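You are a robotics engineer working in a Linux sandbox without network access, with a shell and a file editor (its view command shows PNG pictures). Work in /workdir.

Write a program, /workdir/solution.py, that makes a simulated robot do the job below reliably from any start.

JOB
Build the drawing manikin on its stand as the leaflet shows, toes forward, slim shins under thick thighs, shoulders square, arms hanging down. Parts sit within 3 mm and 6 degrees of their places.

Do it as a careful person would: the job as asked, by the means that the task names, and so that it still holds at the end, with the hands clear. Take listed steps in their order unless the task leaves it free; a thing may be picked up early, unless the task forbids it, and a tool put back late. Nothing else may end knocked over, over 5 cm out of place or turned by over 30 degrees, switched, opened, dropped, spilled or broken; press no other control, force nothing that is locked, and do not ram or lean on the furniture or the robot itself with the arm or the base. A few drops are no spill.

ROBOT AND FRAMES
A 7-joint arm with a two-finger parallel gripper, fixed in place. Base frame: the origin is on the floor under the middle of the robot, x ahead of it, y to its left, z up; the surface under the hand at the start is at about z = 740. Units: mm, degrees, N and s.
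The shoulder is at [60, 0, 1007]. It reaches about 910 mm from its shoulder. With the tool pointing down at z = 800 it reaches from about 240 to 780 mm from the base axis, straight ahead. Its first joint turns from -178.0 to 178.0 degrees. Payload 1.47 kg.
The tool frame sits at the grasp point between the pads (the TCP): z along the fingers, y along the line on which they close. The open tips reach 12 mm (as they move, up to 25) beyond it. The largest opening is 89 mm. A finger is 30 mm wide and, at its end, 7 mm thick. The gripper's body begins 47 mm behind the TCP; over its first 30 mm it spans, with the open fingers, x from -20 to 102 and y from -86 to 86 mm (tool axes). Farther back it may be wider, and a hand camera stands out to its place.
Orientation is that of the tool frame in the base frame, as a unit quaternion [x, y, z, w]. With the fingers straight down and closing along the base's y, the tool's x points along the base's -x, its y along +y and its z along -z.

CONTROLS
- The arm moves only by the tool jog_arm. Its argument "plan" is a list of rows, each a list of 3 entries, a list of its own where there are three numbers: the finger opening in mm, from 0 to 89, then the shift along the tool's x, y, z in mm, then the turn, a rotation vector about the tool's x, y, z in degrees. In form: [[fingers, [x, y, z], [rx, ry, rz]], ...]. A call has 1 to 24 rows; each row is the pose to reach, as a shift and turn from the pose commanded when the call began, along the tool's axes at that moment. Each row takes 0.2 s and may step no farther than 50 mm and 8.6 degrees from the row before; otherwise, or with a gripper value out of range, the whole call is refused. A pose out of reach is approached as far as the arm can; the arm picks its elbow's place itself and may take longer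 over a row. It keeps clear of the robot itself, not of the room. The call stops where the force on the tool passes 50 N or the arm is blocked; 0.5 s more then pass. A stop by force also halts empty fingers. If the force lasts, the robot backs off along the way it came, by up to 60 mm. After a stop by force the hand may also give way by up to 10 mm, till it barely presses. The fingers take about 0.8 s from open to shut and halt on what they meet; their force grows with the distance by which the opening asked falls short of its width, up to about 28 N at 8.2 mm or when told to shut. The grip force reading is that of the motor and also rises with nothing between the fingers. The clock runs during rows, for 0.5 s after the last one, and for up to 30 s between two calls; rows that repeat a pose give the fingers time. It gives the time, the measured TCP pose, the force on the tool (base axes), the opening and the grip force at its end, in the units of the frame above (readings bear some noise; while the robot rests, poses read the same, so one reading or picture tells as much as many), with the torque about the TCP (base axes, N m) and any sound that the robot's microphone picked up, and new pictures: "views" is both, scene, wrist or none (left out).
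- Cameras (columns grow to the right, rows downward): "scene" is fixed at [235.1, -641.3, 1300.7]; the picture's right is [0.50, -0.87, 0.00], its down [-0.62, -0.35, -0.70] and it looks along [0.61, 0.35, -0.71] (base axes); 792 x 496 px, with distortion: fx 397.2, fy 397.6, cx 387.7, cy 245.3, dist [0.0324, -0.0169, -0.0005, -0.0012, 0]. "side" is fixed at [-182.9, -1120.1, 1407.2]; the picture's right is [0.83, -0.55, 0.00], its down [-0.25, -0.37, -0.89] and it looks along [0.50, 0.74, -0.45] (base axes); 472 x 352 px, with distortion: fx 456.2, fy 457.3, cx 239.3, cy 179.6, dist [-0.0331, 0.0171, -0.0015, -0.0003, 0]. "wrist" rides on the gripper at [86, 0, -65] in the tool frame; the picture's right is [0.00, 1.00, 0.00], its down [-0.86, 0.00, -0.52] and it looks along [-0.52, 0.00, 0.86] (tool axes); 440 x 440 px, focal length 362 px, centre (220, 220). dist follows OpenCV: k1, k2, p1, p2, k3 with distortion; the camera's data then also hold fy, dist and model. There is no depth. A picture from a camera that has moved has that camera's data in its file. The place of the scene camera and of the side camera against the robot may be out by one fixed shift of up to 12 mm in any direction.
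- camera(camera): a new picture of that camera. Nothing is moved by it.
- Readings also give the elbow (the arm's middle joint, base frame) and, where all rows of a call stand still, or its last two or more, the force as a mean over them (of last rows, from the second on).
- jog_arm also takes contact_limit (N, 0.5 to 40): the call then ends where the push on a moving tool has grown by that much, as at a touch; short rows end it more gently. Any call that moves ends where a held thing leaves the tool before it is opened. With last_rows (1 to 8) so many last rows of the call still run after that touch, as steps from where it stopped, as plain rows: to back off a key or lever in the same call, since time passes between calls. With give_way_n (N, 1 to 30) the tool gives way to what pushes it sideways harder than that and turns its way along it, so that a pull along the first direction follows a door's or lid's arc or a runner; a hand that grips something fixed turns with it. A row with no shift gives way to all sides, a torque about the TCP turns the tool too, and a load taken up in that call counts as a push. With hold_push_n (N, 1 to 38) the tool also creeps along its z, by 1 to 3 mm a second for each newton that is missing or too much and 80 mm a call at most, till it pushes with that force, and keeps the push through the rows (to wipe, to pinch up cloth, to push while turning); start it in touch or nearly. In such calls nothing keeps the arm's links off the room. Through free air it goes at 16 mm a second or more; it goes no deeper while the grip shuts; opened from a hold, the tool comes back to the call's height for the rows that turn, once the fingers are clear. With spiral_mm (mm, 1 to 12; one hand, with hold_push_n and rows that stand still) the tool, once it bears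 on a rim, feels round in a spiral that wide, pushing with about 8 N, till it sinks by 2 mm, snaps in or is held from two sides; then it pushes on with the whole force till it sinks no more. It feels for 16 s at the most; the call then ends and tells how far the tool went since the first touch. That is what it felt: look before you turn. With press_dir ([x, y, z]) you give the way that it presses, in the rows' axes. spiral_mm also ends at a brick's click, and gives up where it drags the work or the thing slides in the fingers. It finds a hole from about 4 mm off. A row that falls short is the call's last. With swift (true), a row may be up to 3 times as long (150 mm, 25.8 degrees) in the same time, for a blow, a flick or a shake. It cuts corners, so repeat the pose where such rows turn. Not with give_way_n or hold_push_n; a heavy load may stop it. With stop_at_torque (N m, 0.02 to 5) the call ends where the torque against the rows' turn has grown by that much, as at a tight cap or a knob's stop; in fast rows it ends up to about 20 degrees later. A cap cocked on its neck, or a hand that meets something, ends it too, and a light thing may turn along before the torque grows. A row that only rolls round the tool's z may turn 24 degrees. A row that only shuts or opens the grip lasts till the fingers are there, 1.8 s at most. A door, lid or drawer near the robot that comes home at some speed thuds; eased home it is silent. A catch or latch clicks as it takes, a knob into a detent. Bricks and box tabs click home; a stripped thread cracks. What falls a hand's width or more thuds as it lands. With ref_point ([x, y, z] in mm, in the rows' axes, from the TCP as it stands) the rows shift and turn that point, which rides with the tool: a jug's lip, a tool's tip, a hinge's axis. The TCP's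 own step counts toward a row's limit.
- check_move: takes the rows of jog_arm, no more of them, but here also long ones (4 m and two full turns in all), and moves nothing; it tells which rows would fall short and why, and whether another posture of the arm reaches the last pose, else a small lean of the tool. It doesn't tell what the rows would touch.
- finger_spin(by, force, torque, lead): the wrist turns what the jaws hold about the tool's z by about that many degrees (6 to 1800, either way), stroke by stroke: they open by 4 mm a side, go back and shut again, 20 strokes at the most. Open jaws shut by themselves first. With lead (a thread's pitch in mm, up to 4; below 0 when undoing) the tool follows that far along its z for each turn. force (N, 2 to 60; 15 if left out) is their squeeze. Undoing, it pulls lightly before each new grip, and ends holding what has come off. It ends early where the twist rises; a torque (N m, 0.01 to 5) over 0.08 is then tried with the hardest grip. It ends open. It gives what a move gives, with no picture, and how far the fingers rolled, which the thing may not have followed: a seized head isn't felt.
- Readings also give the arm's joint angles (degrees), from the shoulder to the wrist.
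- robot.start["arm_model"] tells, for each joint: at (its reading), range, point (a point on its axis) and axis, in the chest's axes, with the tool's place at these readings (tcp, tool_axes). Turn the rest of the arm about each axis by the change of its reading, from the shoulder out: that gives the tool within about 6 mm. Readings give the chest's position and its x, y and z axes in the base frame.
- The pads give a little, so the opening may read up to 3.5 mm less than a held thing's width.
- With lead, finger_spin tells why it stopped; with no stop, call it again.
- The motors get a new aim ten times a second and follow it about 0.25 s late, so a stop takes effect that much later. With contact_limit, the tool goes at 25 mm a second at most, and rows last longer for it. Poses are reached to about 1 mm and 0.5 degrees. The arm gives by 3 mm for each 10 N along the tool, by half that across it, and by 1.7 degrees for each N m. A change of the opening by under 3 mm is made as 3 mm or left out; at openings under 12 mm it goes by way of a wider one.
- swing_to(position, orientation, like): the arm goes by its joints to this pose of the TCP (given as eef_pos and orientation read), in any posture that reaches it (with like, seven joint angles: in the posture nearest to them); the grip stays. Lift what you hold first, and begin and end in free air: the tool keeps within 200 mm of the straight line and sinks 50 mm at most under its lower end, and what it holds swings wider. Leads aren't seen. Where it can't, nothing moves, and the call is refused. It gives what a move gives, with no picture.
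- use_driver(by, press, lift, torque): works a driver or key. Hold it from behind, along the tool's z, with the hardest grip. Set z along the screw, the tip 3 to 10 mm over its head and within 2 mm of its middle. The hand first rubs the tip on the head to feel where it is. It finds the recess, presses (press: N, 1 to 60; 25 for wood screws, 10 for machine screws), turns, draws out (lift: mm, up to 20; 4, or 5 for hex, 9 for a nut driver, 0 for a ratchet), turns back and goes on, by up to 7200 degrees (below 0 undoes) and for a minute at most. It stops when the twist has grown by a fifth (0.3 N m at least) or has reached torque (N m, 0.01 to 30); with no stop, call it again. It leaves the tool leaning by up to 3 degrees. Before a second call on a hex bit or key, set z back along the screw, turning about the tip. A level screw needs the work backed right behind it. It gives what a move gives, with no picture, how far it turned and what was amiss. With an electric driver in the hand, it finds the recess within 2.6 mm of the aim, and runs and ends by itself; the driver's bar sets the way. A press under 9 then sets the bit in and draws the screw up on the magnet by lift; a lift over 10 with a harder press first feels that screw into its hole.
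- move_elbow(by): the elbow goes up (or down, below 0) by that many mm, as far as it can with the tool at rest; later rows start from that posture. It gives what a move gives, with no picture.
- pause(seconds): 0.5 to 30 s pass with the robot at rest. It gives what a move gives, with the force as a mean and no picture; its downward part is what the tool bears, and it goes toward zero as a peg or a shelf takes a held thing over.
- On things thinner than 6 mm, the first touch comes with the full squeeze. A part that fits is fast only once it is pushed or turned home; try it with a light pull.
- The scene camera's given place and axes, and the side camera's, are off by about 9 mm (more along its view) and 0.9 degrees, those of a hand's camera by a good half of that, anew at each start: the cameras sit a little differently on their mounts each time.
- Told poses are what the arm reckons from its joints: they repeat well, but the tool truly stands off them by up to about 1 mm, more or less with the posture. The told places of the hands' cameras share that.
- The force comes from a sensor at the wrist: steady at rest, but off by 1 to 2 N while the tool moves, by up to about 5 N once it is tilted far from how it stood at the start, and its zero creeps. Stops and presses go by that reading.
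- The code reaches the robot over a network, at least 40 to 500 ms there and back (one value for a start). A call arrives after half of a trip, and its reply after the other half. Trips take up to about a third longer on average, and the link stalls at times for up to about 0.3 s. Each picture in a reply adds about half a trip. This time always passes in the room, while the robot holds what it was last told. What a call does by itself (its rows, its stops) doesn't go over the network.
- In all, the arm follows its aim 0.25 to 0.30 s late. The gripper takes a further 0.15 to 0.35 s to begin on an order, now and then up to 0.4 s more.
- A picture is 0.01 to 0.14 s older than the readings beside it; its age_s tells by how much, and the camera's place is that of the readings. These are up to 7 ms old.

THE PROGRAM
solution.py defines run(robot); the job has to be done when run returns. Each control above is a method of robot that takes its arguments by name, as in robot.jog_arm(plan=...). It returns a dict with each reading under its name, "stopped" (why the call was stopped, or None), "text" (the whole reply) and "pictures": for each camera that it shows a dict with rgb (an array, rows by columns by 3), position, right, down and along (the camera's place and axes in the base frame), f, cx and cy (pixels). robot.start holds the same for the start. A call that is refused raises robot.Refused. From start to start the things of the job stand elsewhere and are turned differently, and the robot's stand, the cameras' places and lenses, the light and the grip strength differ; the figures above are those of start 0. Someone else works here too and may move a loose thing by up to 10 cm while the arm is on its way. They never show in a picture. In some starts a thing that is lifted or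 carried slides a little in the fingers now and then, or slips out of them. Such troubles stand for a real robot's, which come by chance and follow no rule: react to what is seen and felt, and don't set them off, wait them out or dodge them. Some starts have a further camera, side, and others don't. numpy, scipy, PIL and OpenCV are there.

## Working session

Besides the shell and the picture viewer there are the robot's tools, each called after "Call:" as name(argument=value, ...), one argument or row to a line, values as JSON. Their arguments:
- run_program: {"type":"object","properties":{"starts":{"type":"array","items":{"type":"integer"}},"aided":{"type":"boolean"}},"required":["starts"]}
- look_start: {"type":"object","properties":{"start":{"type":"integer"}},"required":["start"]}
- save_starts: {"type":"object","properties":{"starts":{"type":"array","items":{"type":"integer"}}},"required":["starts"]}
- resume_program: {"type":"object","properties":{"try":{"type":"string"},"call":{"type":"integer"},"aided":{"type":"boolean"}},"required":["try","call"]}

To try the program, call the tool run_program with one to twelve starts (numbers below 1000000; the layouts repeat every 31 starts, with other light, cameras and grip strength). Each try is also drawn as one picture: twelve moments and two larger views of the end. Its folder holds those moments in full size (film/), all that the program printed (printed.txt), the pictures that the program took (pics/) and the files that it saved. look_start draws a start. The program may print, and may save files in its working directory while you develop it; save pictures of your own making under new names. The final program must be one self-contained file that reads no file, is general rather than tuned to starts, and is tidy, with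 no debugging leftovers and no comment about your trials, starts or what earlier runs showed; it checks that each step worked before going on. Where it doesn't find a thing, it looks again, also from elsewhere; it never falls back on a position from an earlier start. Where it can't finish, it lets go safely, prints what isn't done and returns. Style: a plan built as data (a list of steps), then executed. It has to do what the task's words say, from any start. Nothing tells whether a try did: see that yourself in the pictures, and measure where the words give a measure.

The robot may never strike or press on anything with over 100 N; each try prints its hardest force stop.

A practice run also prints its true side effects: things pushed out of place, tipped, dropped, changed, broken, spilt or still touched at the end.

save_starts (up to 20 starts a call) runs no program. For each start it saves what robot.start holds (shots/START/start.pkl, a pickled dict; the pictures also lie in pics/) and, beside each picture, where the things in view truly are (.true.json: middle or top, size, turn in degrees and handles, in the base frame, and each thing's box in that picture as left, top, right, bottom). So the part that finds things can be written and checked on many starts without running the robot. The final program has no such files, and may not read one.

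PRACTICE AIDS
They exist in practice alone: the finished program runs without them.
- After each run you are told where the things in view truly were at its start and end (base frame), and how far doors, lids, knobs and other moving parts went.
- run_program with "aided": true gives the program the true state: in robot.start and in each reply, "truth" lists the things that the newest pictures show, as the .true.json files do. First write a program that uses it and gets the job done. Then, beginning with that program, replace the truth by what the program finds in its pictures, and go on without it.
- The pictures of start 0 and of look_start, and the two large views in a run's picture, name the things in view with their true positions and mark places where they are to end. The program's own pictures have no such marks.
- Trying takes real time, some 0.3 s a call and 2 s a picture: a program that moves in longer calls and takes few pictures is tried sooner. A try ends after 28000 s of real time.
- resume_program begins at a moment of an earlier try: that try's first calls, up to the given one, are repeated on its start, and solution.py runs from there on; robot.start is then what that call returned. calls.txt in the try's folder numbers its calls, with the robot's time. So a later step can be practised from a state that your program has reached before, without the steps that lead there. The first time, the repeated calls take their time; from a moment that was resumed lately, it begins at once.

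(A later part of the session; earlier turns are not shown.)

```bash
cd /workdir/dev; cat src/3_eye.py
```

```text
# ----------------------------------------------------------------------------- vision

# Things that move together in a fit, and how far (mm, degrees) they may be off along and
# about the axes of the frame.
Guess = namedtuple("Guess", "things frame spread")
Outline = namedtuple("Outline", "places pixels normals materials")

WIDE, NEAR, FINE = (16, 12, 8, 5, 3, 2, 2), (8, 5, 3, 2, 2), (3, 2, 2)  # edge searches, px


def chroma(rgb):
    """Red and blue against green, on a log scale that light and shade leave alone."""
    logs = np.log(np.maximum(rgb, 0) + 4)
    return logs[..., ::2] - logs[..., 1:2]


def sample(image, pixels, outside=0.0, method=cv2.INTER_LINEAR):
    if not pixels.size:
        return np.zeros(pixels.shape[:-1] + image.shape[2:])
    return cv2.remap(image, pixels.astype(np.float32), None, method, borderValue=(outside,) * 3)


def grown(mask, pixels):
    size = (2 * pixels + 1,) * 2
    return cv2.dilate(mask.astype(np.uint8), cv2.getStructuringElement(cv2.MORPH_ELLIPSE, size)) > 0


def plane(frame, half_size, spacing):
    """A grid of points in the frame's x-y plane."""
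    x, y = (np.arange(-half, half + 1, spacing) for half in half_size)
    return carry(frame, np.stack(np.meshgrid(x, y, 0, indexing="ij"), -1)[:, :, 0])


class View:
    """A picture and its camera. blocked marks the pixels that the hand covers."""

    def __init__(self, picture):
        self.rgb = picture["rgb"].astype(np.float32)
        self.told = shift(picture["position"])
        axes = np.transpose([picture["right"], picture["down"], picture["along"]])
        self.told[:3, :3] = Rotation.from_matrix(axes).as_matrix()
        self.camera, self.focal = self.told, picture["f"]
        self.middle = np.array([picture["cx"], picture["cy"]]) - 0.5
        self.bend = picture.get("dist", (0, 0))[:2]
        self.chroma = chroma(cv2.blur(self.rgb, (3, 3)))
        self.blocked = np.zeros(self.rgb.shape[:2], bool)

    def project(self, points):
        local = carry(inv(self.camera), points)
        flat = local[..., :2] / np.maximum(local[..., 2:], 5)
        square = np.minimum((flat ** 2).sum(-1, keepdims=True), 2)
        return flat * (1 + self.bend[0] * square + self.bend[1] * square ** 2) * self.focal + self.middle

    def read(self, mask, points):
        """The mask's values at the points; NaN where they are out of sight."""
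        values = np.where(self.blocked, np.nan, mask).astype(np.float32)
        return sample(values, self.project(points), np.nan, cv2.INTER_NEAREST)

    def paint(self, pieces):
        mask = np.zeros(self.blocked.shape, np.uint8)
        for points in pieces:
            points = points[carry(inv(self.camera), points)[:, 2] > 5]
            if len(points):
                hull = cv2.convexHull(np.int32(self.project(points) * 16))
                cv2.fillConvexPoly(mask, hull, 1, shift=4)
        return mask

    def silhouette(self, thing, materials=(WOOD, STEEL)):
        if not self.shows(thing.centre(), -250):
            return np.zeros(self.blocked.shape, np.uint8)
        return self.paint(carry(thing.pose, points)
                          for points, material in thing.shape.pieces if material in materials)

    def shows(self, point, margin=0):
        return (np.abs(self.project(point) - self.middle) < self.middle - margin).all()

    def outline(self, thing, covered):
        """Points along the thing's outline, but for those near the covered pixels."""
        eye = carry(inv(thing.pose), origin(self.camera))
        holes = [(points, HOLE) for points, outward in thing.shape.holes
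                 if unit(eye - points[0]) @ outward > 0.25]
        parts, fences = [], []
        for points, material in thing.shape.pieces + holes:
            in_front = material == HOLE or (
                material == STEEL and (points[32] - points[0]) @ (eye - points[0]) > 0)
            points = carry(thing.pose, points)
            if carry(inv(self.camera), points)[:, 2].min() < 20:
                continue
            pixels = self.project(points)
            ring = cv2.convexHull(pixels.astype(np.float32), returnPoints=False)[:, 0]
            ring = np.append(ring, ring[0])
            sides = np.diff(pixels[ring], axis=0)
            normals = unit(sides[:, ::-1] * (1, -1) + 1e-9)
            ends = np.append(0, np.cumsum(norm(sides, axis=1)))
            steps = np.interp(np.arange(0.3, ends[-1], 3), ends, np.arange(len(ends)))
            side, share = steps.astype(int), steps[:, None] % 1
            places = points[ring[side]] * (1 - share) + points[ring[side + 1]] * share
            labels = np.tile([material, len(parts), in_front], (len(side), 1))
            parts.append(np.hstack([places, normals[side], labels]))
            fences.append((normals, (normals * pixels[ring[:-1]]).sum(1), material))
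        table = np.vstack(parts + [np.empty((0, 8))])
        pixels = self.project(table[:, :3])
        keep = sample(np.float32(covered | self.blocked), pixels[None], 1)[0] == 0
        keep &= (np.abs(pixels - self.middle) < self.middle - 6).all(1)
        for number, (normals, limits, material) in enumerate(fences):
            asked = keep & (table[:, 6] != number) & ((table[:, 7] == 0) | (table[:, 5] == material))
            gaps = [((pixels[asked] + out * table[asked, 3:5]) @ normals.T - limits).max(1)
                    for out in (0.02, 2.5)]
            keep[asked] = np.min(gaps, axis=0) > np.where(table[asked, 5] < material, 2, 0)
        return Outline(table[keep, :3], pixels[keep], table[keep, 3:5], table[keep, 5])

    def across(self, outline, offsets):
        """The colours at these distances outside the outline."""
        pixels = outline.pixels[:, None] + outline.normals[:, None] * np.array(offsets)[:, None]
        return sample(self.rgb, pixels, method=cv2.INTER_CUBIC)

    def rates(self, outline, frame):
        """How far the outline moves outwards for each mm and degree that the frame moves."""
        local = carry(inv(self.camera), outline.places)
        inward = -(outline.normals * local[:, :2]).sum(1) / local[:, 2]
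        push = np.column_stack([outline.normals, inward]) * self.focal / local[:, 2:]
        push = push @ self.camera[:3, :3].T
        twist = np.radians(np.cross(outline.places - origin(frame), push))
        return np.hstack([push @ frame[:3, :3], twist @ frame[:3, :3]])


class Eye:
    """Finds things in the wrist camera's pictures and refines their poses."""

    def __init__(self, hand, start):
        self.hand, self.room = hand, hand.room
        self.told_mount = inv(hand.pose) @ View(start["pictures"]["wrist"]).told
        self.error = np.eye(4)      # how the camera truly sits against its told place
        self.white, self.vividness = np.zeros(2), 1.0

    def mount(self):
        return self.told_mount @ self.error

    def view(self, picture):
        view = View(picture)
        view.width = self.hand.width
        self.adjust(view)
        return view

    def adjust(self, view):
        """Puts the view's camera where it truly sits, and masks the fingers."""
        view.camera, tool = view.told @ self.error, view.told @ inv(self.told_mount)
        fingers = [corners([box]) * (1.15, side, 1)
                   for box in gripper_boxes(view.width)[:3] for side in (1, -1)]
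        view.blocked = grown(view.paint(carry(tool, finger) for finger in fingers), 5)

    # Colours

    def learn_colours(self, views):
        """Takes the table as white and the board's green as the measure of vividness."""
        points = plane(self.room.board, BOARD_SIZE / 2 + 70, 10)
        beyond = self.room.beyond_board(points)
        seen = np.array([[view.read(view.chroma[..., i], points) for i in (0, 1)] for view in views])
        self.white = np.nanmedian(seen[:, :, beyond > 35], axis=(0, 2))
        green = np.nanmedian(seen[:, :, beyond < -30], axis=(0, 2)) - self.white
        self.vividness = np.clip(-green[0] / 0.23, 0.6, 1.6)

    def likeness(self, colours, material):
        """From 0 to 1, how much the colours (as chroma) are those of the material."""
        red, blue = np.moveaxis((colours - self.white) / self.vividness, -1, 0)
        warm, yellow = np.clip((red + 0.05) / 0.13, 0, 1), np.clip((-blue - 0.15) / 0.16, 0, 1)
        if material == WOOD:
            return warm * yellow
        if material == STEEL:
            return np.clip((red + 0.2) / 0.12, 0, 1) * np.clip((0.14 - red) / 0.1, 0, 1)
        return np.clip((red + 0.15) / 0.3, 0, 1) * (1 - yellow)

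    def mask(self, view, material):
        alike = self.likeness(view.chroma, material) > (0.8 if material == WALNUT else 0.5)
        return alike & ~grown(self.mask(view, WOOD), 4) if material == STEEL else alike

    # Fitting outlines

    def _edges(self, view, outline, reach):
        """How far outside the outline the picture's edge lies; NaN where there is none."""
        offsets = np.arange(-reach - 3, reach + 3.1, 0.5)
        colours, rows = view.across(outline, offsets), np.arange(len(outline.pixels))
        body, walnut = outline.materials <= WALNUT, outline.materials[:, None] == WALNUT
        inside = np.where(walnut, *(self.likeness(chroma(colours), m) for m in (WALNUT, WOOD)))
        tints = np.dstack([chroma(colours), 0.3 * np.log(np.maximum(colours.sum(2), 0) + 30)])
        strength = np.where(body[:, None], -gaussian_filter1d(inside, 1.5, axis=1, order=1),
                            norm(gaussian_filter1d(tints, 1.5, axis=1, order=1), axis=2))
        best = 6 + (strength * np.exp(-0.5 * (offsets / reach) ** 2))[:, 6:-6].argmax(1)
        window = colours[rows[:, None], best[:, None] + np.arange(-6, 7)]
        inner, outer = window[:, 1:3].mean(1), window[:, -3:-1].mean(1)
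        step, shade = inner - outer, unit(outer + 1)
        weight = step - 0.8 * (step * shade).sum(1, keepdims=True) * shade
        share = ((window - outer[:, None]) * weight[:, None]).sum(2)
        share /= (step * weight).sum(1, keepdims=True) + 1e-6
        contrast = norm(tints[rows, best - 4] - tints[rows, best + 4], axis=1)
        found = np.where(body, inside[rows, best - 5] - inside[rows, best + 5] > 0.45,
                         (contrast > 0.12) & (reach <= 5))
        found &= (outline.materials != HOLE) | (inner.sum(1) < 0.6 * outer.sum(1))
        return np.where(found, offsets[best] - 2.25 + share[:, 2:-2].sum(1) / 2, np.nan)

    def _outlines(self, view, things, others):
        """The things' outlines where no other wood meets them; others counts that wood."""
        things = [thing for thing in things if view.shows(thing.centre(), -100)]
        masks = [view.silhouette(thing) for thing in things]
        for thing, own in zip(things, masks):
            outline = view.outline(thing, grown(others + sum(masks) > own, 4))
            if len(outline.pixels):
                yield thing, outline

    def _others(self, view, things):
        skipped = list(things) + list(self.hand.load or ())[:1]
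        return sum((view.silhouette(thing) for thing in self.room.things if thing not in skipped),
                   np.zeros(view.blocked.shape, np.uint8))

    def fit(self, views, guesses, reaches=NEAR, shake=0.35, calibrate=False):
        """Moves the guessed things so that their outlines meet the edges in the views.

        Each view may be off by shake, and its edges may lie a little inside or outside.
        Sets each thing's match (the share of its outline found), seen (the outline's
        length in points) and marks (from -1 to 1, how well its pins and holes show).
        """
        things = list({id(thing): thing for guess in guesses for thing in guess.things}.values())
        others = [self._others(view, things) for view in views]
        spread = np.hstack([np.array([5, 5, 5, 1, 1, 1]) if calibrate else np.full(6, 1e-4)]
                           + [guess.spread for guess in guesses] + [(shake,) * 3 + (0.3,)] * len(views))
        total, first_view = np.zeros(len(spread)), 6 + 6 * len(guesses)
        for reach in reaches:
            square, pull = np.diag(spread ** -2.0), -total / spread ** 2
            tally = {thing: np.zeros((2, 2)) for thing in things}
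            for number, view in enumerate(views):
                own = slice(first_view + 4 * number, first_view + 4 * number + 4)
                view.camera = shift(total[own][:3]) @ view.told @ self.error
                for thing, outline in self._outlines(view, things, others[number]):
                    miss = self._edges(view, outline, reach) - total[own][3]
                    np.add.at(tally[thing], (1 * (outline.materials > WALNUT), 1 * (np.abs(miss) < 1.3)), 1)
                    rates = np.zeros((len(miss), len(spread)))
                    rates[:, :6] = -view.rates(outline, view.camera)
                    rates[:, own] = 1
                    rates[:, own][:, :3] = -view.rates(outline, np.eye(4))[:, :3]
                    for index, guess in enumerate(guesses, 1):
                        if thing in guess.things:
                            rates[:, 6 * index:6 * index + 6] = view.rates(outline, guess.frame)
                    weights = np.nan_to_num(1 / (1 + (miss / (0.3 * reach)) ** 2))
                    square += rates.T * weights @ rates
                    pull += rates.T * weights @ np.nan_to_num(miss)
            change = np.linalg.solve(square, pull)
            total += change
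            self.error = self.error @ motion(change[:6])
            for index, guess in enumerate(guesses, 1):
                for thing in guess.things:
                    thing.pose = about(guess.frame, motion(change[6 * index:][:6])) @ thing.pose
        for view in views:
            view.camera = view.told @ self.error
        for thing, (body, marks) in tally.items():
            thing.match, thing.seen = body[1] / max(body.sum(), 20), body.sum()
            thing.marks = (marks[1] - marks[0]) / (marks.sum() + 10)

    def search(self, views, things, frame, changes):
        """Makes that one of the changes, given in the frame, with which the outlines show most."""
        poses, others = [thing.pose for thing in things], [self._others(view, things) for view in views]

        def contrast(change):
            total = 0
            for thing, pose in zip(things, poses):
                thing.pose = about(frame, change) @ pose
            for view, wood in zip(views, others):
                for _, outline in self._outlines(view, things, wood):
                    inner, outer = view.across(outline, (-2, 2)).transpose(1, 0, 2)
                    steps = norm(inner - outer, axis=1) / norm(inner + outer + 30, axis=1)
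                    total += (np.minimum(steps, 0.25) - 0.06)[outline.materials != WALNUT].sum()
            return total

        contrast(max(changes, key=contrast))

    def filled(self, views, thing):
        """The share of the thing's body that the views show as wood."""
        points = carry(thing.pose, thing.shape.core)
        seen = np.array([view.read(self.mask(view, WOOD), points[None]) for view in views])
        return np.nansum(seen) / max(np.isfinite(seen).sum(), 30)

    def stray_wood(self, view, point, radius):
        """Whether wood that belongs to no known thing shows on the floor round the point."""
        known = grown(self._others(view, []) + view.paint([self.room.leaflet]), 9)
        stray = ~grown(~self.mask(view, WOOD) | known, 2)
        return np.nansum(view.read(stray, plane(shift(point), (radius, radius), 3))) > 12

    # Finding things

    def find_board(self, views, centre, half_size, spacing, yaws):
        """The board's pose: where a rectangle of its size covers the most green, if any."""
        votes = 0
        for view in views:
            light = view.rgb.sum(2)
            red, blue = (view.chroma - np.median(view.chroma[light > np.quantile(light, 0.9)], 0)).T
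            green = ((red < -0.11) & (blue < 0.03)).T & (light > 60)
            votes += np.nan_to_num(view.read(green * 1.5 - 0.5, plane(centre, half_size, spacing)))
        options = []
        for yaw in yaws:
            points = plane(centre @ turn(Z * yaw), half_size, spacing)
            cells = (carry(inv(centre), points)[..., 1::-1] + half_size[::-1]) / spacing
            size = tuple(int(side // spacing) // 2 * 2 + 1 for side in BOARD_SIZE[::-1])
            cover = cv2.boxFilter(sample(votes, cells), -1, size, borderType=cv2.BORDER_CONSTANT)
            options.append((cover.max(), yaw, points.reshape(-1, 3)[cover.argmax()]))
        cover, yaw, point = max(options, key=lambda option: option[0])
        if cover < 0.2:
            return None
        board = shift(point) @ turn(Z * (heading(axis(centre, 0)) + yaw))
        return board @ turn(Z * (0 if axis(board, 1) @ point > 0 else 180))

    def _solid(self, views, material, points, share):
        """Which of the points that share of the views show in the material."""
        seen = np.array([view.read(grown(self.mask(view, material), 1), points) for view in views])
        count = np.isfinite(seen).sum(0)
        return (count >= 2) & (np.nansum(seen, 0) > share * count)

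    def _patches(self, points, solid, known, gap, least):
        """The connected patches of solid points away from known things, the largest first."""
        if known:
            clouds = KDTree(np.vstack([carry(thing.pose, thing.shape.cloud) for thing in known]))
            solid[solid] = clouds.query(points[solid])[0] > gap
        _, labels, sizes, _ = cv2.connectedComponentsWithStats(np.uint8(solid))
        sizes = sizes[:, cv2.CC_STAT_AREA]
        return [points[labels == n] for n in 1 + np.argsort(-sizes[1:]) if sizes[n] >= least]

    def footprints(self, views, material, known=(), margin=150):
        """The patches just over the floor that the views agree to show in the material."""
        points = plane(self.room.board, BOARD_SIZE / 2 + margin, 2.5)
        points[..., 2] = 10 + (self.room.floor(points) if material == WOOD else points[..., 2])
        share = 0.75 if material == WOOD else 0.55
        solid = np.any([self._solid(views, material, points + up * Z, share) for up in (-3, 4)], 0)
        return self._patches(points, ~grown(~solid, 1), known, 10, 4)

    def find_studs(self, views):
        """The tops of the small steel studs that stand on the board."""
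        points = plane(self.room.board, BOARD_SIZE / 2 - 20, 1.5)
        solid = np.all([self._solid(views, STEEL, points + up * Z, 0.55) for up in (5, 9)], 0)
        patches = self._patches(points, solid, self.room.things, 4, 3)
        tops = [patch.mean(0) + CIRCLE[::4] * 3.5 + 11 * Z for patch in patches if len(patch) < 60]
        return np.reshape(tops, (-1, 3))

    def identify(self, views, point, shapes):
        """The loose part, resting in one of its ways, that looks most like what is at the point."""
        views = [view for view in views if view.shows(point, 10)]
        views = sorted(views, key=lambda view: norm(origin(view.camera) - point))[:6]
        masks = [self.mask(view, WOOD) for view in views]
        options = [list(self._placings(views, masks, point, shape)) for shape in shapes]
        things = []
        for placings in sorted(options, key=lambda placings: -max(p[0] for p in placings))[:5]:
            for _, thing in placings:
                self.fit(views, [self.freedom(thing)])
                things.append(thing)
            if max(map(self.credit, things)) > 0.88:
                break
        return max(things, key=self.credit)

    def _placings(self, views, masks, point, shape):
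        """For each of the shape's rests, where it is best covered by wood, and a score."""
        nudges = plane(np.eye(4), (6, 6), 3).reshape(-1, 1, 3)
        floor = self.room.floor(point)
        for up in shape.rests:
            yaws = (0,) if shape.round and up[2] > 0.9 else range(0, 360, 9)
            poses = np.array([shape.resting(up, yaw, *point[:2], floor) for yaw in yaws])
            cores = carry(poses, shape.core)
            low = np.abs(cores[0, :, 2] - floor - 8) < 7
            moves = (point - cores[:, low].mean(1))[:, None, None] * (1, 1, 0) + nudges
            points = (cores[:, None] + moves).reshape(-1, len(shape.core), 3)
            seen = np.array([view.read(mask, points) for view, mask in zip(views, masks)])
            shares = np.nansum(seen, (0, 2)) / np.maximum(np.isfinite(seen).sum((0, 2)), 1)
            shares = shares.reshape(moves.shape[:2])
            best = shares.max(1).argmax()
            for yaw in {best, (best + len(yaws) // 2) % len(yaws)}:
                pose = shift(moves[yaw, shares[yaw].argmax(), 0]) @ poses[yaw]
                yield shape.volume ** 0.5 * (5 * shares[yaw].max() - 4), Thing(shape, pose)

    def credit(self, thing):
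        """A loose thing's match, less if it floats or lies in an unusual way."""
        points = carry(thing.pose, thing.shape.points)
        gap = (points[:, 2] - self.room.floor(points)).min()
        usual = thing.shape.name == "arm" or thing.up()[2] > 0.8
        return thing.match + 0.1 * thing.marks - 0.03 * max(abs(gap) - 2, 0) - (0 if usual else 0.12)

    def freedom(self, thing):
        """How a loose thing may be off: on the board's edge it may lean as well."""
        points = carry(thing.pose, thing.shape.points)
        beyond = self.room.beyond_board(points[points[:, 2] < points[:, 2].min() + 12])
        lean = 0.3 if thing.up()[2] > 0.999 else 2
        if beyond.max() > -4 and beyond.min() < 4:
            return Guess([thing], shift(thing.centre()), (8, 8, 4, 10, 10, 20))
        return Guess([thing], shift(thing.centre()), (8, 8, 0.7, lean, lean, 20))
```

```bash
cd /workdir/dev; cat src/4_grasps.py src/5_scout.py
```

```text
# ----------------------------------------------------------------------------- grasps

# A way to hold a shape: the tool's poses in the part's frame, one for each closing direction.
# The open tool stands askew by roll; the part rights itself as the fingers close.
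Way = namedtuple("Way", "cost grip opening holds roll")
# Where the tool takes or leaves a part: its pose there, and the postures from which it
# gets there along a straight line, empty and laden.
Station = namedtuple("Station", "cost pose empty laden")
Grasp = namedtuple("Grasp", "cost thing way hold pick place goal")
NO_GRASP = Grasp(np.inf, *[None] * 6)

STAND_OFF = 42.0        # how far from its pin or hole a part is held for aiming


def room_to_leave(shape):
    return 4.5 if shape.name == "arm" else 8.0


@cache
def ways_to_hold(shape):
    ways = []
    for grip in shape.grips:
        frames = shift(grip.point) @ turn(np.outer(np.subtract(grip.directions, 90), Z)) @ DOWN
        for pitch, aside, bite in product(grip.pitches, (0, 9, -9), (1, 0.7, 0.35)):
            back = shift(aside, 0, bite * grip.bite - finger_tip(grip.width))
            holds = frames @ turn(Y * pitch) @ back
            own = folded(carry(inv(holds[0]), shape.cloud))
            if box_distance(own, gripper_boxes(grip.width + 10)) > 2:
                cost = grip.cost + abs(aside) + 25 * (1 - bite) + 6 * (pitch < 0)
                ways += [Way(cost + 6 * abs(roll), grip, grip.width + 10, holds, about(inv(back), turn(X * roll)))
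                         for roll in ([0] if shape.round or abs(pitch) > 30 else [0, 9, -9, 18, -18])]
                ways.append(Way(cost + 45, grip, grip.width + 4.5, holds, np.eye(4)))
    return ways


class Planner:
    """Chooses how to hold a part so that the arm can both take it and bring it to its goal."""

    def __init__(self, room):
        self.room, self.reach = room, room.reach

    def hover(self, poses, opening):
        """Where the empty hand stands before it goes straight to the poses."""
        back = poses @ shift(-55 * Z)
        up = Z - axis(poses, 1) * axis(poses, 1)[:, 2:]
        lift = np.maximum(CLEAR - self.room.floor_space(back, opening), 15)
        return shift(up * lift[:, None]) @ back

    def stations(self, poses, width, opening, obstacles, line):
        """The stations at the poses, which the laden hand leaves or enters along line.

        Coming from the side, the inner finger may just brush the waist.
        """
        room, reach, line = self.room, self.reach, np.broadcast_to(line, (len(poses), 3))
        brush = 3 if norm(line[0, :2]) > 20 else 0
        stations = [Station(np.inf, pose, None, None) for pose in poses]
        gaps = np.minimum(room.gripper_space(poses, opening, obstacles) + brush,
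                          5 * room.floor_space(poses, width) - 8)
        numbers = np.flatnonzero(gaps > 1)
        joints = reach.solve(poses[numbers])
        numbers, joints = (rows[np.isfinite(joints[:, 0])] for rows in (numbers, joints))
        if not len(numbers):
            return stations
        poses, gaps = poses[numbers], np.minimum(gaps[numbers], room.arm_space(joints, obstacles) - 5)
        costs, ends = reach.strain(joints), []
        for end, fingers in ((self.hover(poses, opening), opening), (shift(line[numbers]) @ poses, width)):
            posture = joints
            for share in (0.25, 0.55, 1):
                posture = reach.follow(shift(share * (origin(end) - origin(poses))) @ poses, posture)
                gaps = np.minimum(gaps, room.space(posture, fingers, obstacles) + brush)
            ends.append(posture)
        for number, cost, gap, empty, laden in zip(numbers, costs, gaps, *ends):
            if gap > 1:
                stations[number] = Station(cost + 90 / gap, stations[number].pose, empty, laden)
        return stations

    def best(self, thing, goals, line, costs=0):
        """The cheapest grasp that brings the thing along line to one of the goals.

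        The fingers had best point down; where the line is level, they must end up level.
        """
        shape, obstacles, options = thing.shape, self.room.obstacles(but=[thing]), []
        for way in ways_to_hold(shape):
            poses = thing.pose @ way.holds @ way.roll
            picks = way.cost + angle(axis(poses, 2), -Z) ** 2 / 100
            picks[self.room.floor_space(poses, way.grip.width) < 1.8] = np.inf
            slants = angle(axis(goals @ way.holds[:, None], 2), -Z)
            places = costs + (slants ** 2 / 100 if line[2] > 20
                              else np.where(np.abs(slants - 90) < 7, 0, np.inf))
            options.append(((picks + places.min(1)).min(), way, poses, picks, places))
        best = NO_GRASP
        for least, way, poses, pick_costs, place_costs in sorted(options, key=lambda o: o[0]):
            if least + 12 >= best.cost:
                break
            width = way.grip.width
            picks = self.stations(poses, width, way.opening, obstacles, CLEAR * Z)
            pick_costs = pick_costs + [pick.cost for pick in picks]
            for i in np.argsort(pick_costs)[:1 if shape.round else None]:
                totals = pick_costs[i] + place_costs[i]
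                worth = np.flatnonzero(totals < min(best.cost, totals.min() + 80))
                if len(worth):
                    places = self.stations(goals[worth] @ way.holds[i], width,
                                           width + room_to_leave(shape), obstacles, line)
                    cost, j, place = min(zip(totals[worth] + [p.cost for p in places], worth, places))
                    if cost < best.cost:
                        best = Grasp(cost, thing, way, way.holds[i], picks[i], place, goals[j])
        return best

    def arm_costs(self, figures, step):
        """The costs of bringing an arm to the figures, held from its back or from its front."""
        way = min(ways_to_hold(SHAPES["arm"]), key=lambda way: way.cost + abs(way.holds[0, 2, 2]))
        spine = carry(figures[0], np.outer(range(0, 360, 10), Z))
        obstacles, goals = np.vstack([self.room.fixed, spine]), figures @ placed(step)
        line = axis(goals, 0) * (step.depth + STAND_OFF)
        return np.minimum([[station.cost for station in self.stations(
            goals @ hold, way.grip.width, way.grip.width, obstacles, line)] for hold in way.holds], 100)

    def stand_turn(self, stand):
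        """By how much to turn the stand so that the hand can bring both arms from the side."""
        turns = np.arange(-100, 101, 5)
        figures = stand.pose @ turn(np.outer(turns, Z))
        left, right = (self.arm_costs(figures, step) for step in PLAN if step.action == "hang")
        costs = gaussian_filter1d(left + right[::-1], 1.2)
        costs = costs.min(0) + 0.1 * costs.max(0) + np.abs(turns) / 10 + 5 * (turns != 0)
        return turns[2:-2][costs[2:-2].argmin()]

    def twist(self, stand, degrees):
        """A grasp of the stand's pins with which the wrist can turn it that far."""
        obstacles = self.room.obstacles(but=[stand])
        poses = stand.pose @ turn(np.outer(np.linspace(0, degrees, 6), Z))
        for way in sorted(ways_to_hold(stand.shape), key=lambda way: way.cost + 99 * way.holds[0, 2, 2]):
            for hold in way.holds:
                stations = self.stations(poses @ hold, way.grip.width, way.opening, obstacles, 30 * Z)
                if (max(station.cost for station in stations) < np.inf
                        and np.abs(np.diff([station.laden for station in stations], axis=0)).max() < 45):
                    return Grasp(0, stand, way, hold, stations[0], stations[-1], poses[-1])
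        raise Trouble("the stand can't be turned")

    def parking(self, thing, up):
        """Poses on free spots of the board for a part that lay with up on top, and their costs."""
        room, shape = self.room, thing.shape
        spots = plane(room.board, BOARD_SIZE / 2 - 50, 25).reshape(-1, 3)
        gaps = KDTree(room.obstacles(but=[thing])[:, :2]).query(spots[:, :2])[0]
        needed = 50 + norm(shape.points - shape.centre, axis=1).max()
        spot_costs = 2 * np.maximum(needed - gaps, 0) + np.abs(norm(spots[:, :2], axis=1) - 520) / 10
        rests = [(shape.rests[0], 0), (up, 70)] + [(rest, 40) for rest in shape.rests[1:]]
        goals, costs = [], []
        for _ in range(2):
            spot = spots[spot_costs.argmin()]
            for (rest, cost), yaw, drop in product(rests, range(0, 360, 45), (0, 10)):
                goals.append(shape.resting(rest, yaw, *spot[:2], spot[2] + drop))
                costs.append(spot_costs.min() + cost + 3 * drop)
            spot_costs[norm(spots - spot, axis=1) < 120] = np.inf
        return np.array(goals), np.array(costs)

    def park(self, thing):
        goals, costs = self.parking(thing, thing.up())
        return self.best(thing, goals, CLEAR * Z, costs)

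    def next_grasp(self, figure, step, later):
        """The grasp that mounts the step's part or, failing that, one that makes it easier.

        later lists the steps that are still to come. Also tells which of the two it is.
        """
        loose = [thing for thing in self.room.things if thing.home is None]
        things = [thing for thing in loose if thing.shape.name == step.part]
        if not things:
            raise Trouble(f"no {step.part} is to be seen")
        goals = figure @ placed(step) @ turn(np.outer(SHAPES[step.part].turns, Z))
        line = Z * max(step.depth + STAND_OFF, CLEAR - step.place[2])
        if step.action == "hang":
            line = axis(goals[0], 0) * (step.depth + STAND_OFF)
            sides = [step] + [other for other in later if other.action == "hang"]
            costs = [self.arm_costs(figure[None], side)[:, 0] for side in sides]
            things = min(permutations(things), key=lambda arms: sum(
                cost[int(arm.up()[1] > 0)] for cost, arm in zip(costs, arms)))[:1]
        direct = min((self.best(thing, goals, line) for thing in things), key=lambda g: g.cost)
        if direct.cost < 130:
            return direct, True
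        parked = min(map(self.park, things), key=lambda g: g.cost)
        if direct.cost < parked.cost + 60:
            return direct, True
        neighbours = [other for other in loose if 0 < norm(other.centre() - things[0].centre()) < 130]
        if parked is NO_GRASP:
            parked = min(map(self.park, neighbours), key=lambda g: g.cost, default=NO_GRASP)
        if parked is NO_GRASP:
            raise Trouble(f"the {step.part} is out of the hand's reach")
        return parked, False


# ---------------------------------------------------------------------------- looking

# Ways to vary a look that the arm can't take: bearing, slant and the factor on the distance.
LOOKS = np.array(sorted(product((0, 20, -20, 40, -40, 65, -65, 90, -90, 135, -135, 180),
                                (0, -15, 15, -30, 30), (1, 0.85, 1.2, 1.45, 1.8)),
                        key=lambda look: abs(look[0]) / 25 + abs(look[1]) / 12 + 6 * abs(np.log(look[2]))))


class Scout:
    """Points the camera and keeps the room's list of things true to what it shows.

    parts holds the mounted parts by the names of their steps; the stand's pose is the
    figure's frame.
    """

    def __init__(self, robot, hand):
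        self.robot, self.hand, self.room = robot, hand, hand.room
        self.eye, self.parts, self.surveys = Eye(hand, robot.start), {}, 0

    def snap(self):
        self.hand.rest()
        reply = self.robot.camera(camera="wrist")
        log_view(self, reply)  #D
        return self.eye.view(reply["pictures"]["wrist"])

    def looks(self, point, bearings, distance, slant=31):
        """Views of the point along about these bearings, slanted from the vertical."""
        room, views = self.room, []
        obstacles = thinned(room.obstacles(), 8)
        for bearing in bearings:
            poses = (shift(point) @ turn(np.outer(bearing + LOOKS[:, 0] + 90, Z))
                     @ turn(np.outer(180 - slant - LOOKS[:, 1], X))
                     @ shift(np.outer(-distance * LOOKS[:, 2], Z)) @ inv(self.eye.mount()))
            poses = poses[room.floor_space(poses, self.hand.width) > CLEAR]
            for some in np.split(poses, (12, 60)):
                joints = room.reach.solve(some)
                free = joints[room.space(joints, self.hand.width, obstacles) > 30]
                if len(free):
                    self.hand.travel(free[0])
                    views.append(self.snap())
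                    break
        return views

    def sweep(self, places):
        """Views of these places on and around the board, along it in both directions."""
        board, views = self.room.board, []
        if carry(inv(board), origin(self.hand.pose))[0] > 0:
            places = places[::-1]
        for row, bearing in ((places, 0), (places[::-1], 180)):
            for u, v in row:
                views += self.looks(carry(board, u * X + v * Y), [heading(axis(board, 0)) + bearing], 400)
        return views

    # The figure

    def figure(self):
        return list(self.parts.values())

    def figure_views(self):
        height = max(carry(thing.home, thing.shape.points)[:, 2].max() for thing in self.figure())
        point = self.room.stand.point(Z * height / 2)
        return self.looks(point, heading(point) + np.array([-120, -40, 40, 120]),
                          max(230, 60 + 0.85 * height), 27 + height / 12)

    def fit_figure(self, views, stand_too=False, leans=None):
        """Fits the mounted parts, starting from their places; each may sit loosely on the last."""
        stand, things = self.room.stand, self.figure()
        for thing in things[1:]:
            thing.pose = stand.pose @ thing.home
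        if leans is not None:
            self.eye.search(views, things[1:], stand.pose, leans)
        guesses = [Guess(things, stand.pose, (3, 3, 0.7, 1e-3, 1e-3, 3))] if stand_too else []
        for number, thing in list(enumerate(things))[1:]:
            guesses.append(Guess([thing], thing.pose, (0.4, 0.4, 0.5, 1.5, 1.5, 4)))
            if thing.shape is not things[number - 1].shape and thing.shape.name != "arm":
                frame = stand.pose @ shift(0, 0, origin(thing.home)[2])
                guesses.append(Guess(things[number:], frame, (0.5, 0.5, 0.2, 0.7, 0.7, 0.7)))
        self.eye.fit(views, guesses, WIDE)

    def misfit(self, thing):
        """How far, in mm and degrees, a mounted part is from its place."""
        error = inv(self.room.stand.pose @ thing.home) @ thing.pose
        turned = angle(axis(error, 2), Z) if thing.shape.round else norm(turn_vector(error))
        return norm(carry(error, thing.shape.centre) - thing.shape.centre), turned

    def fit_load(self, view):
        """Fits the part in the fingers, where it may have slid or pivoted, and masks it."""
        thing = self.hand.load[0]
        frame = self.hand.pose @ shift(0, 0, finger_tip(self.hand.width) - 8)
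        before = thing.pose  #D
        self.eye.fit([view], [Guess([thing], frame, (2, 0.4, 1.5, 1, 6, 3))], WIDE, shake=0.01)
        note("load", thing.shape.name, vec(inv(frame) @ thing.pose @ inv(before) @ frame), thing.match, thing.seen)  #D
        self.hand.hold(thing)
        view.blocked |= grown(view.silhouette(thing), 4)
        return view

    # Taking stock

    def find_board(self):
        """Finds the board roughly in the first pictures, or in more from farther round."""
        pictures = [self.robot.start["pictures"][camera] for camera in ("scene", "wrist")]
        for swing in (50, -100, 0):
            board = self.eye.find_board([View(picture) for picture in pictures],
                                        shift(450, 0, TABLE_Z + BOARD_THICKNESS),
                                        np.array([900, 900]), 10, range(0, 180, 2))
            if board is not None:
                return board
            self.hand.swing(self.hand.joints + swing * np.eye(7)[0])
            pictures += [self.robot.camera(camera=camera)["pictures"][camera] for camera in ("scene", "wrist")]
        raise Trouble("the board is not to be seen")

    def find_stand(self, views):
        """Finds the stand with what it bears; returns closer views of it."""
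        room, eye = self.room, self.eye
        patches = eye.footprints(views, WALNUT)
        if not patches or len(patches[0]) < 400:
            raise Trouble("the stand is not to be seen")
        place = shift(*patches[0].mean(0)[:2], origin(room.board)[2])
        if room.stand is None:
            room.stand = self.parts["stand"] = Thing(SHAPES["stand"], place)
            room.stand.home = np.eye(4)
        stand, things = room.stand, self.figure()
        room.things = list(things)
        moved = shift(origin(place - stand.pose)) if norm(origin(place - stand.pose)) > 12 else np.eye(4)
        for thing in things:
            thing.pose = moved @ thing.pose
        close = self.figure_views()
        guess = Guess(things, stand.pose, (8, 8, 0.7, 1e-3, 1e-3, 2))
        eye.fit(views + close, [guess], WIDE, calibrate=not self.surveys)
        eye.search(close, things, stand.pose, turn(np.outer(range(0, 180 if len(things) == 1 else 360, 3), Z)))
        eye.fit(views + close, [guess._replace(frame=stand.pose)], FINE, calibrate=not self.surveys)
        if stand.match < 0.5:
            raise Trouble("the stand is not to be made out")
        return close

    def find_mounted(self, views):
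        """Lists as mounted the parts that the views show in their places."""
        stand, known = self.room.stand, self.parts
        self.parts = {"stand": stand}
        for step in PLAN:
            if step.part and all(name in self.parts for name in step.on):
                thing = known.get(step.name) or Thing(SHAPES[step.part], None)
                thing.home = placed(step) if thing.home is None else thing.home
                thing.pose = stand.pose @ thing.home
                note("filled", step.name, self.eye.filled(views, thing))  #D
                if self.eye.filled(views, thing) > (0.7 if step.name in known else 0.9):
                    self.parts[step.name] = thing
        self.room.things = self.figure()
        self.fit_figure(views, stand_too=True)

    def missing(self):
        return (Counter(SHAPES[step.part] for step in PLAN if step.part)
                - Counter(thing.shape for thing in self.room.things))

    def find_loose(self, views, closer, margin):
        """Adds the loose parts that are still missing; closer takes more views of each patch."""
        room, eye, found = self.room, self.eye, []
        patches = eye.footprints(views, WOOD, room.things, margin)
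        for patch in [patch for patch in patches if norm(patch.mean(0)[:2]) < 900][:16]:
            if not self.missing():
                break
            points = [patch.mean(0)]
            if closer:
                views += self.looks(points[0], heading(points[0]) + np.array([-70, 0, 70]), 240)
                along = (patch - points[0]) @ np.linalg.svd(patch - points[0], full_matrices=False)[2][0]
                points += [patch[along > 0].mean(0), patch[along <= 0].mean(0)]
            thing = max((eye.identify(views, point, list(self.missing())) for point in points), key=eye.credit)
            note("patch", len(patch), thing.shape.name, thing.centre(), thing.up(), eye.credit(thing), thing.match)  #D
            found.append(thing)
            if closer and eye.credit(thing) > 0.55:
                room.things.append(thing)
        for thing in sorted(found, key=eye.credit, reverse=True):
            if not closer and eye.credit(thing) > 0.72 and thing.shape in self.missing():
                room.things.append(thing)

    def take_stock(self):
        """Finds the board, the figure as far as it stands, and the loose parts."""
        room, eye = self.room, self.eye
        if room.board is None:
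            room.set_board(self.find_board())
        views = self.sweep([(u + 40 * (self.surveys % 3), 0) for u in range(-400, 321, 180)])
        eye.learn_colours(views)
        close = self.find_stand(views)
        views += close
        for view in views:
            eye.adjust(view)
        if not self.surveys:
            room.set_board(eye.find_board(views, room.board, np.array([600, 300]), 2.5, np.arange(-5, 5.1, 0.5)))
            eye.learn_colours(views)
        self.find_mounted(close)
        self.find_loose(views, False, 150)
        if self.missing():
            self.find_loose(views, True, 150)
        if self.missing():
            views += self.sweep([(-620, 0), (-400, 260), (-300, -260), (0, -260), (300, -260), (400, 260), (620, 0)])
            self.find_loose(views, True, 330)
        loose = [thing for thing in room.things if thing.home is None]
        if not self.surveys:
            guesses = [Guess(self.figure(), room.stand.pose, (3, 3, 0.7, 1e-3, 1e-3, 3))]
            eye.fit(views, guesses + [eye.freedom(thing) for thing in loose], calibrate=True)
        for thing in loose:
            if thing.shape.round and thing.up()[2] < 0.995:
                thing.pose = thing.pose @ turn(Z * (heading(thing.up()) + 90))
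        room.studs = eye.find_studs(views)
        self.surveys += 1
        note("stock", vec(eye.error), origin(room.board), vec(room.stand.pose), [s.name for s in self.missing()], list(self.parts))  #D
```

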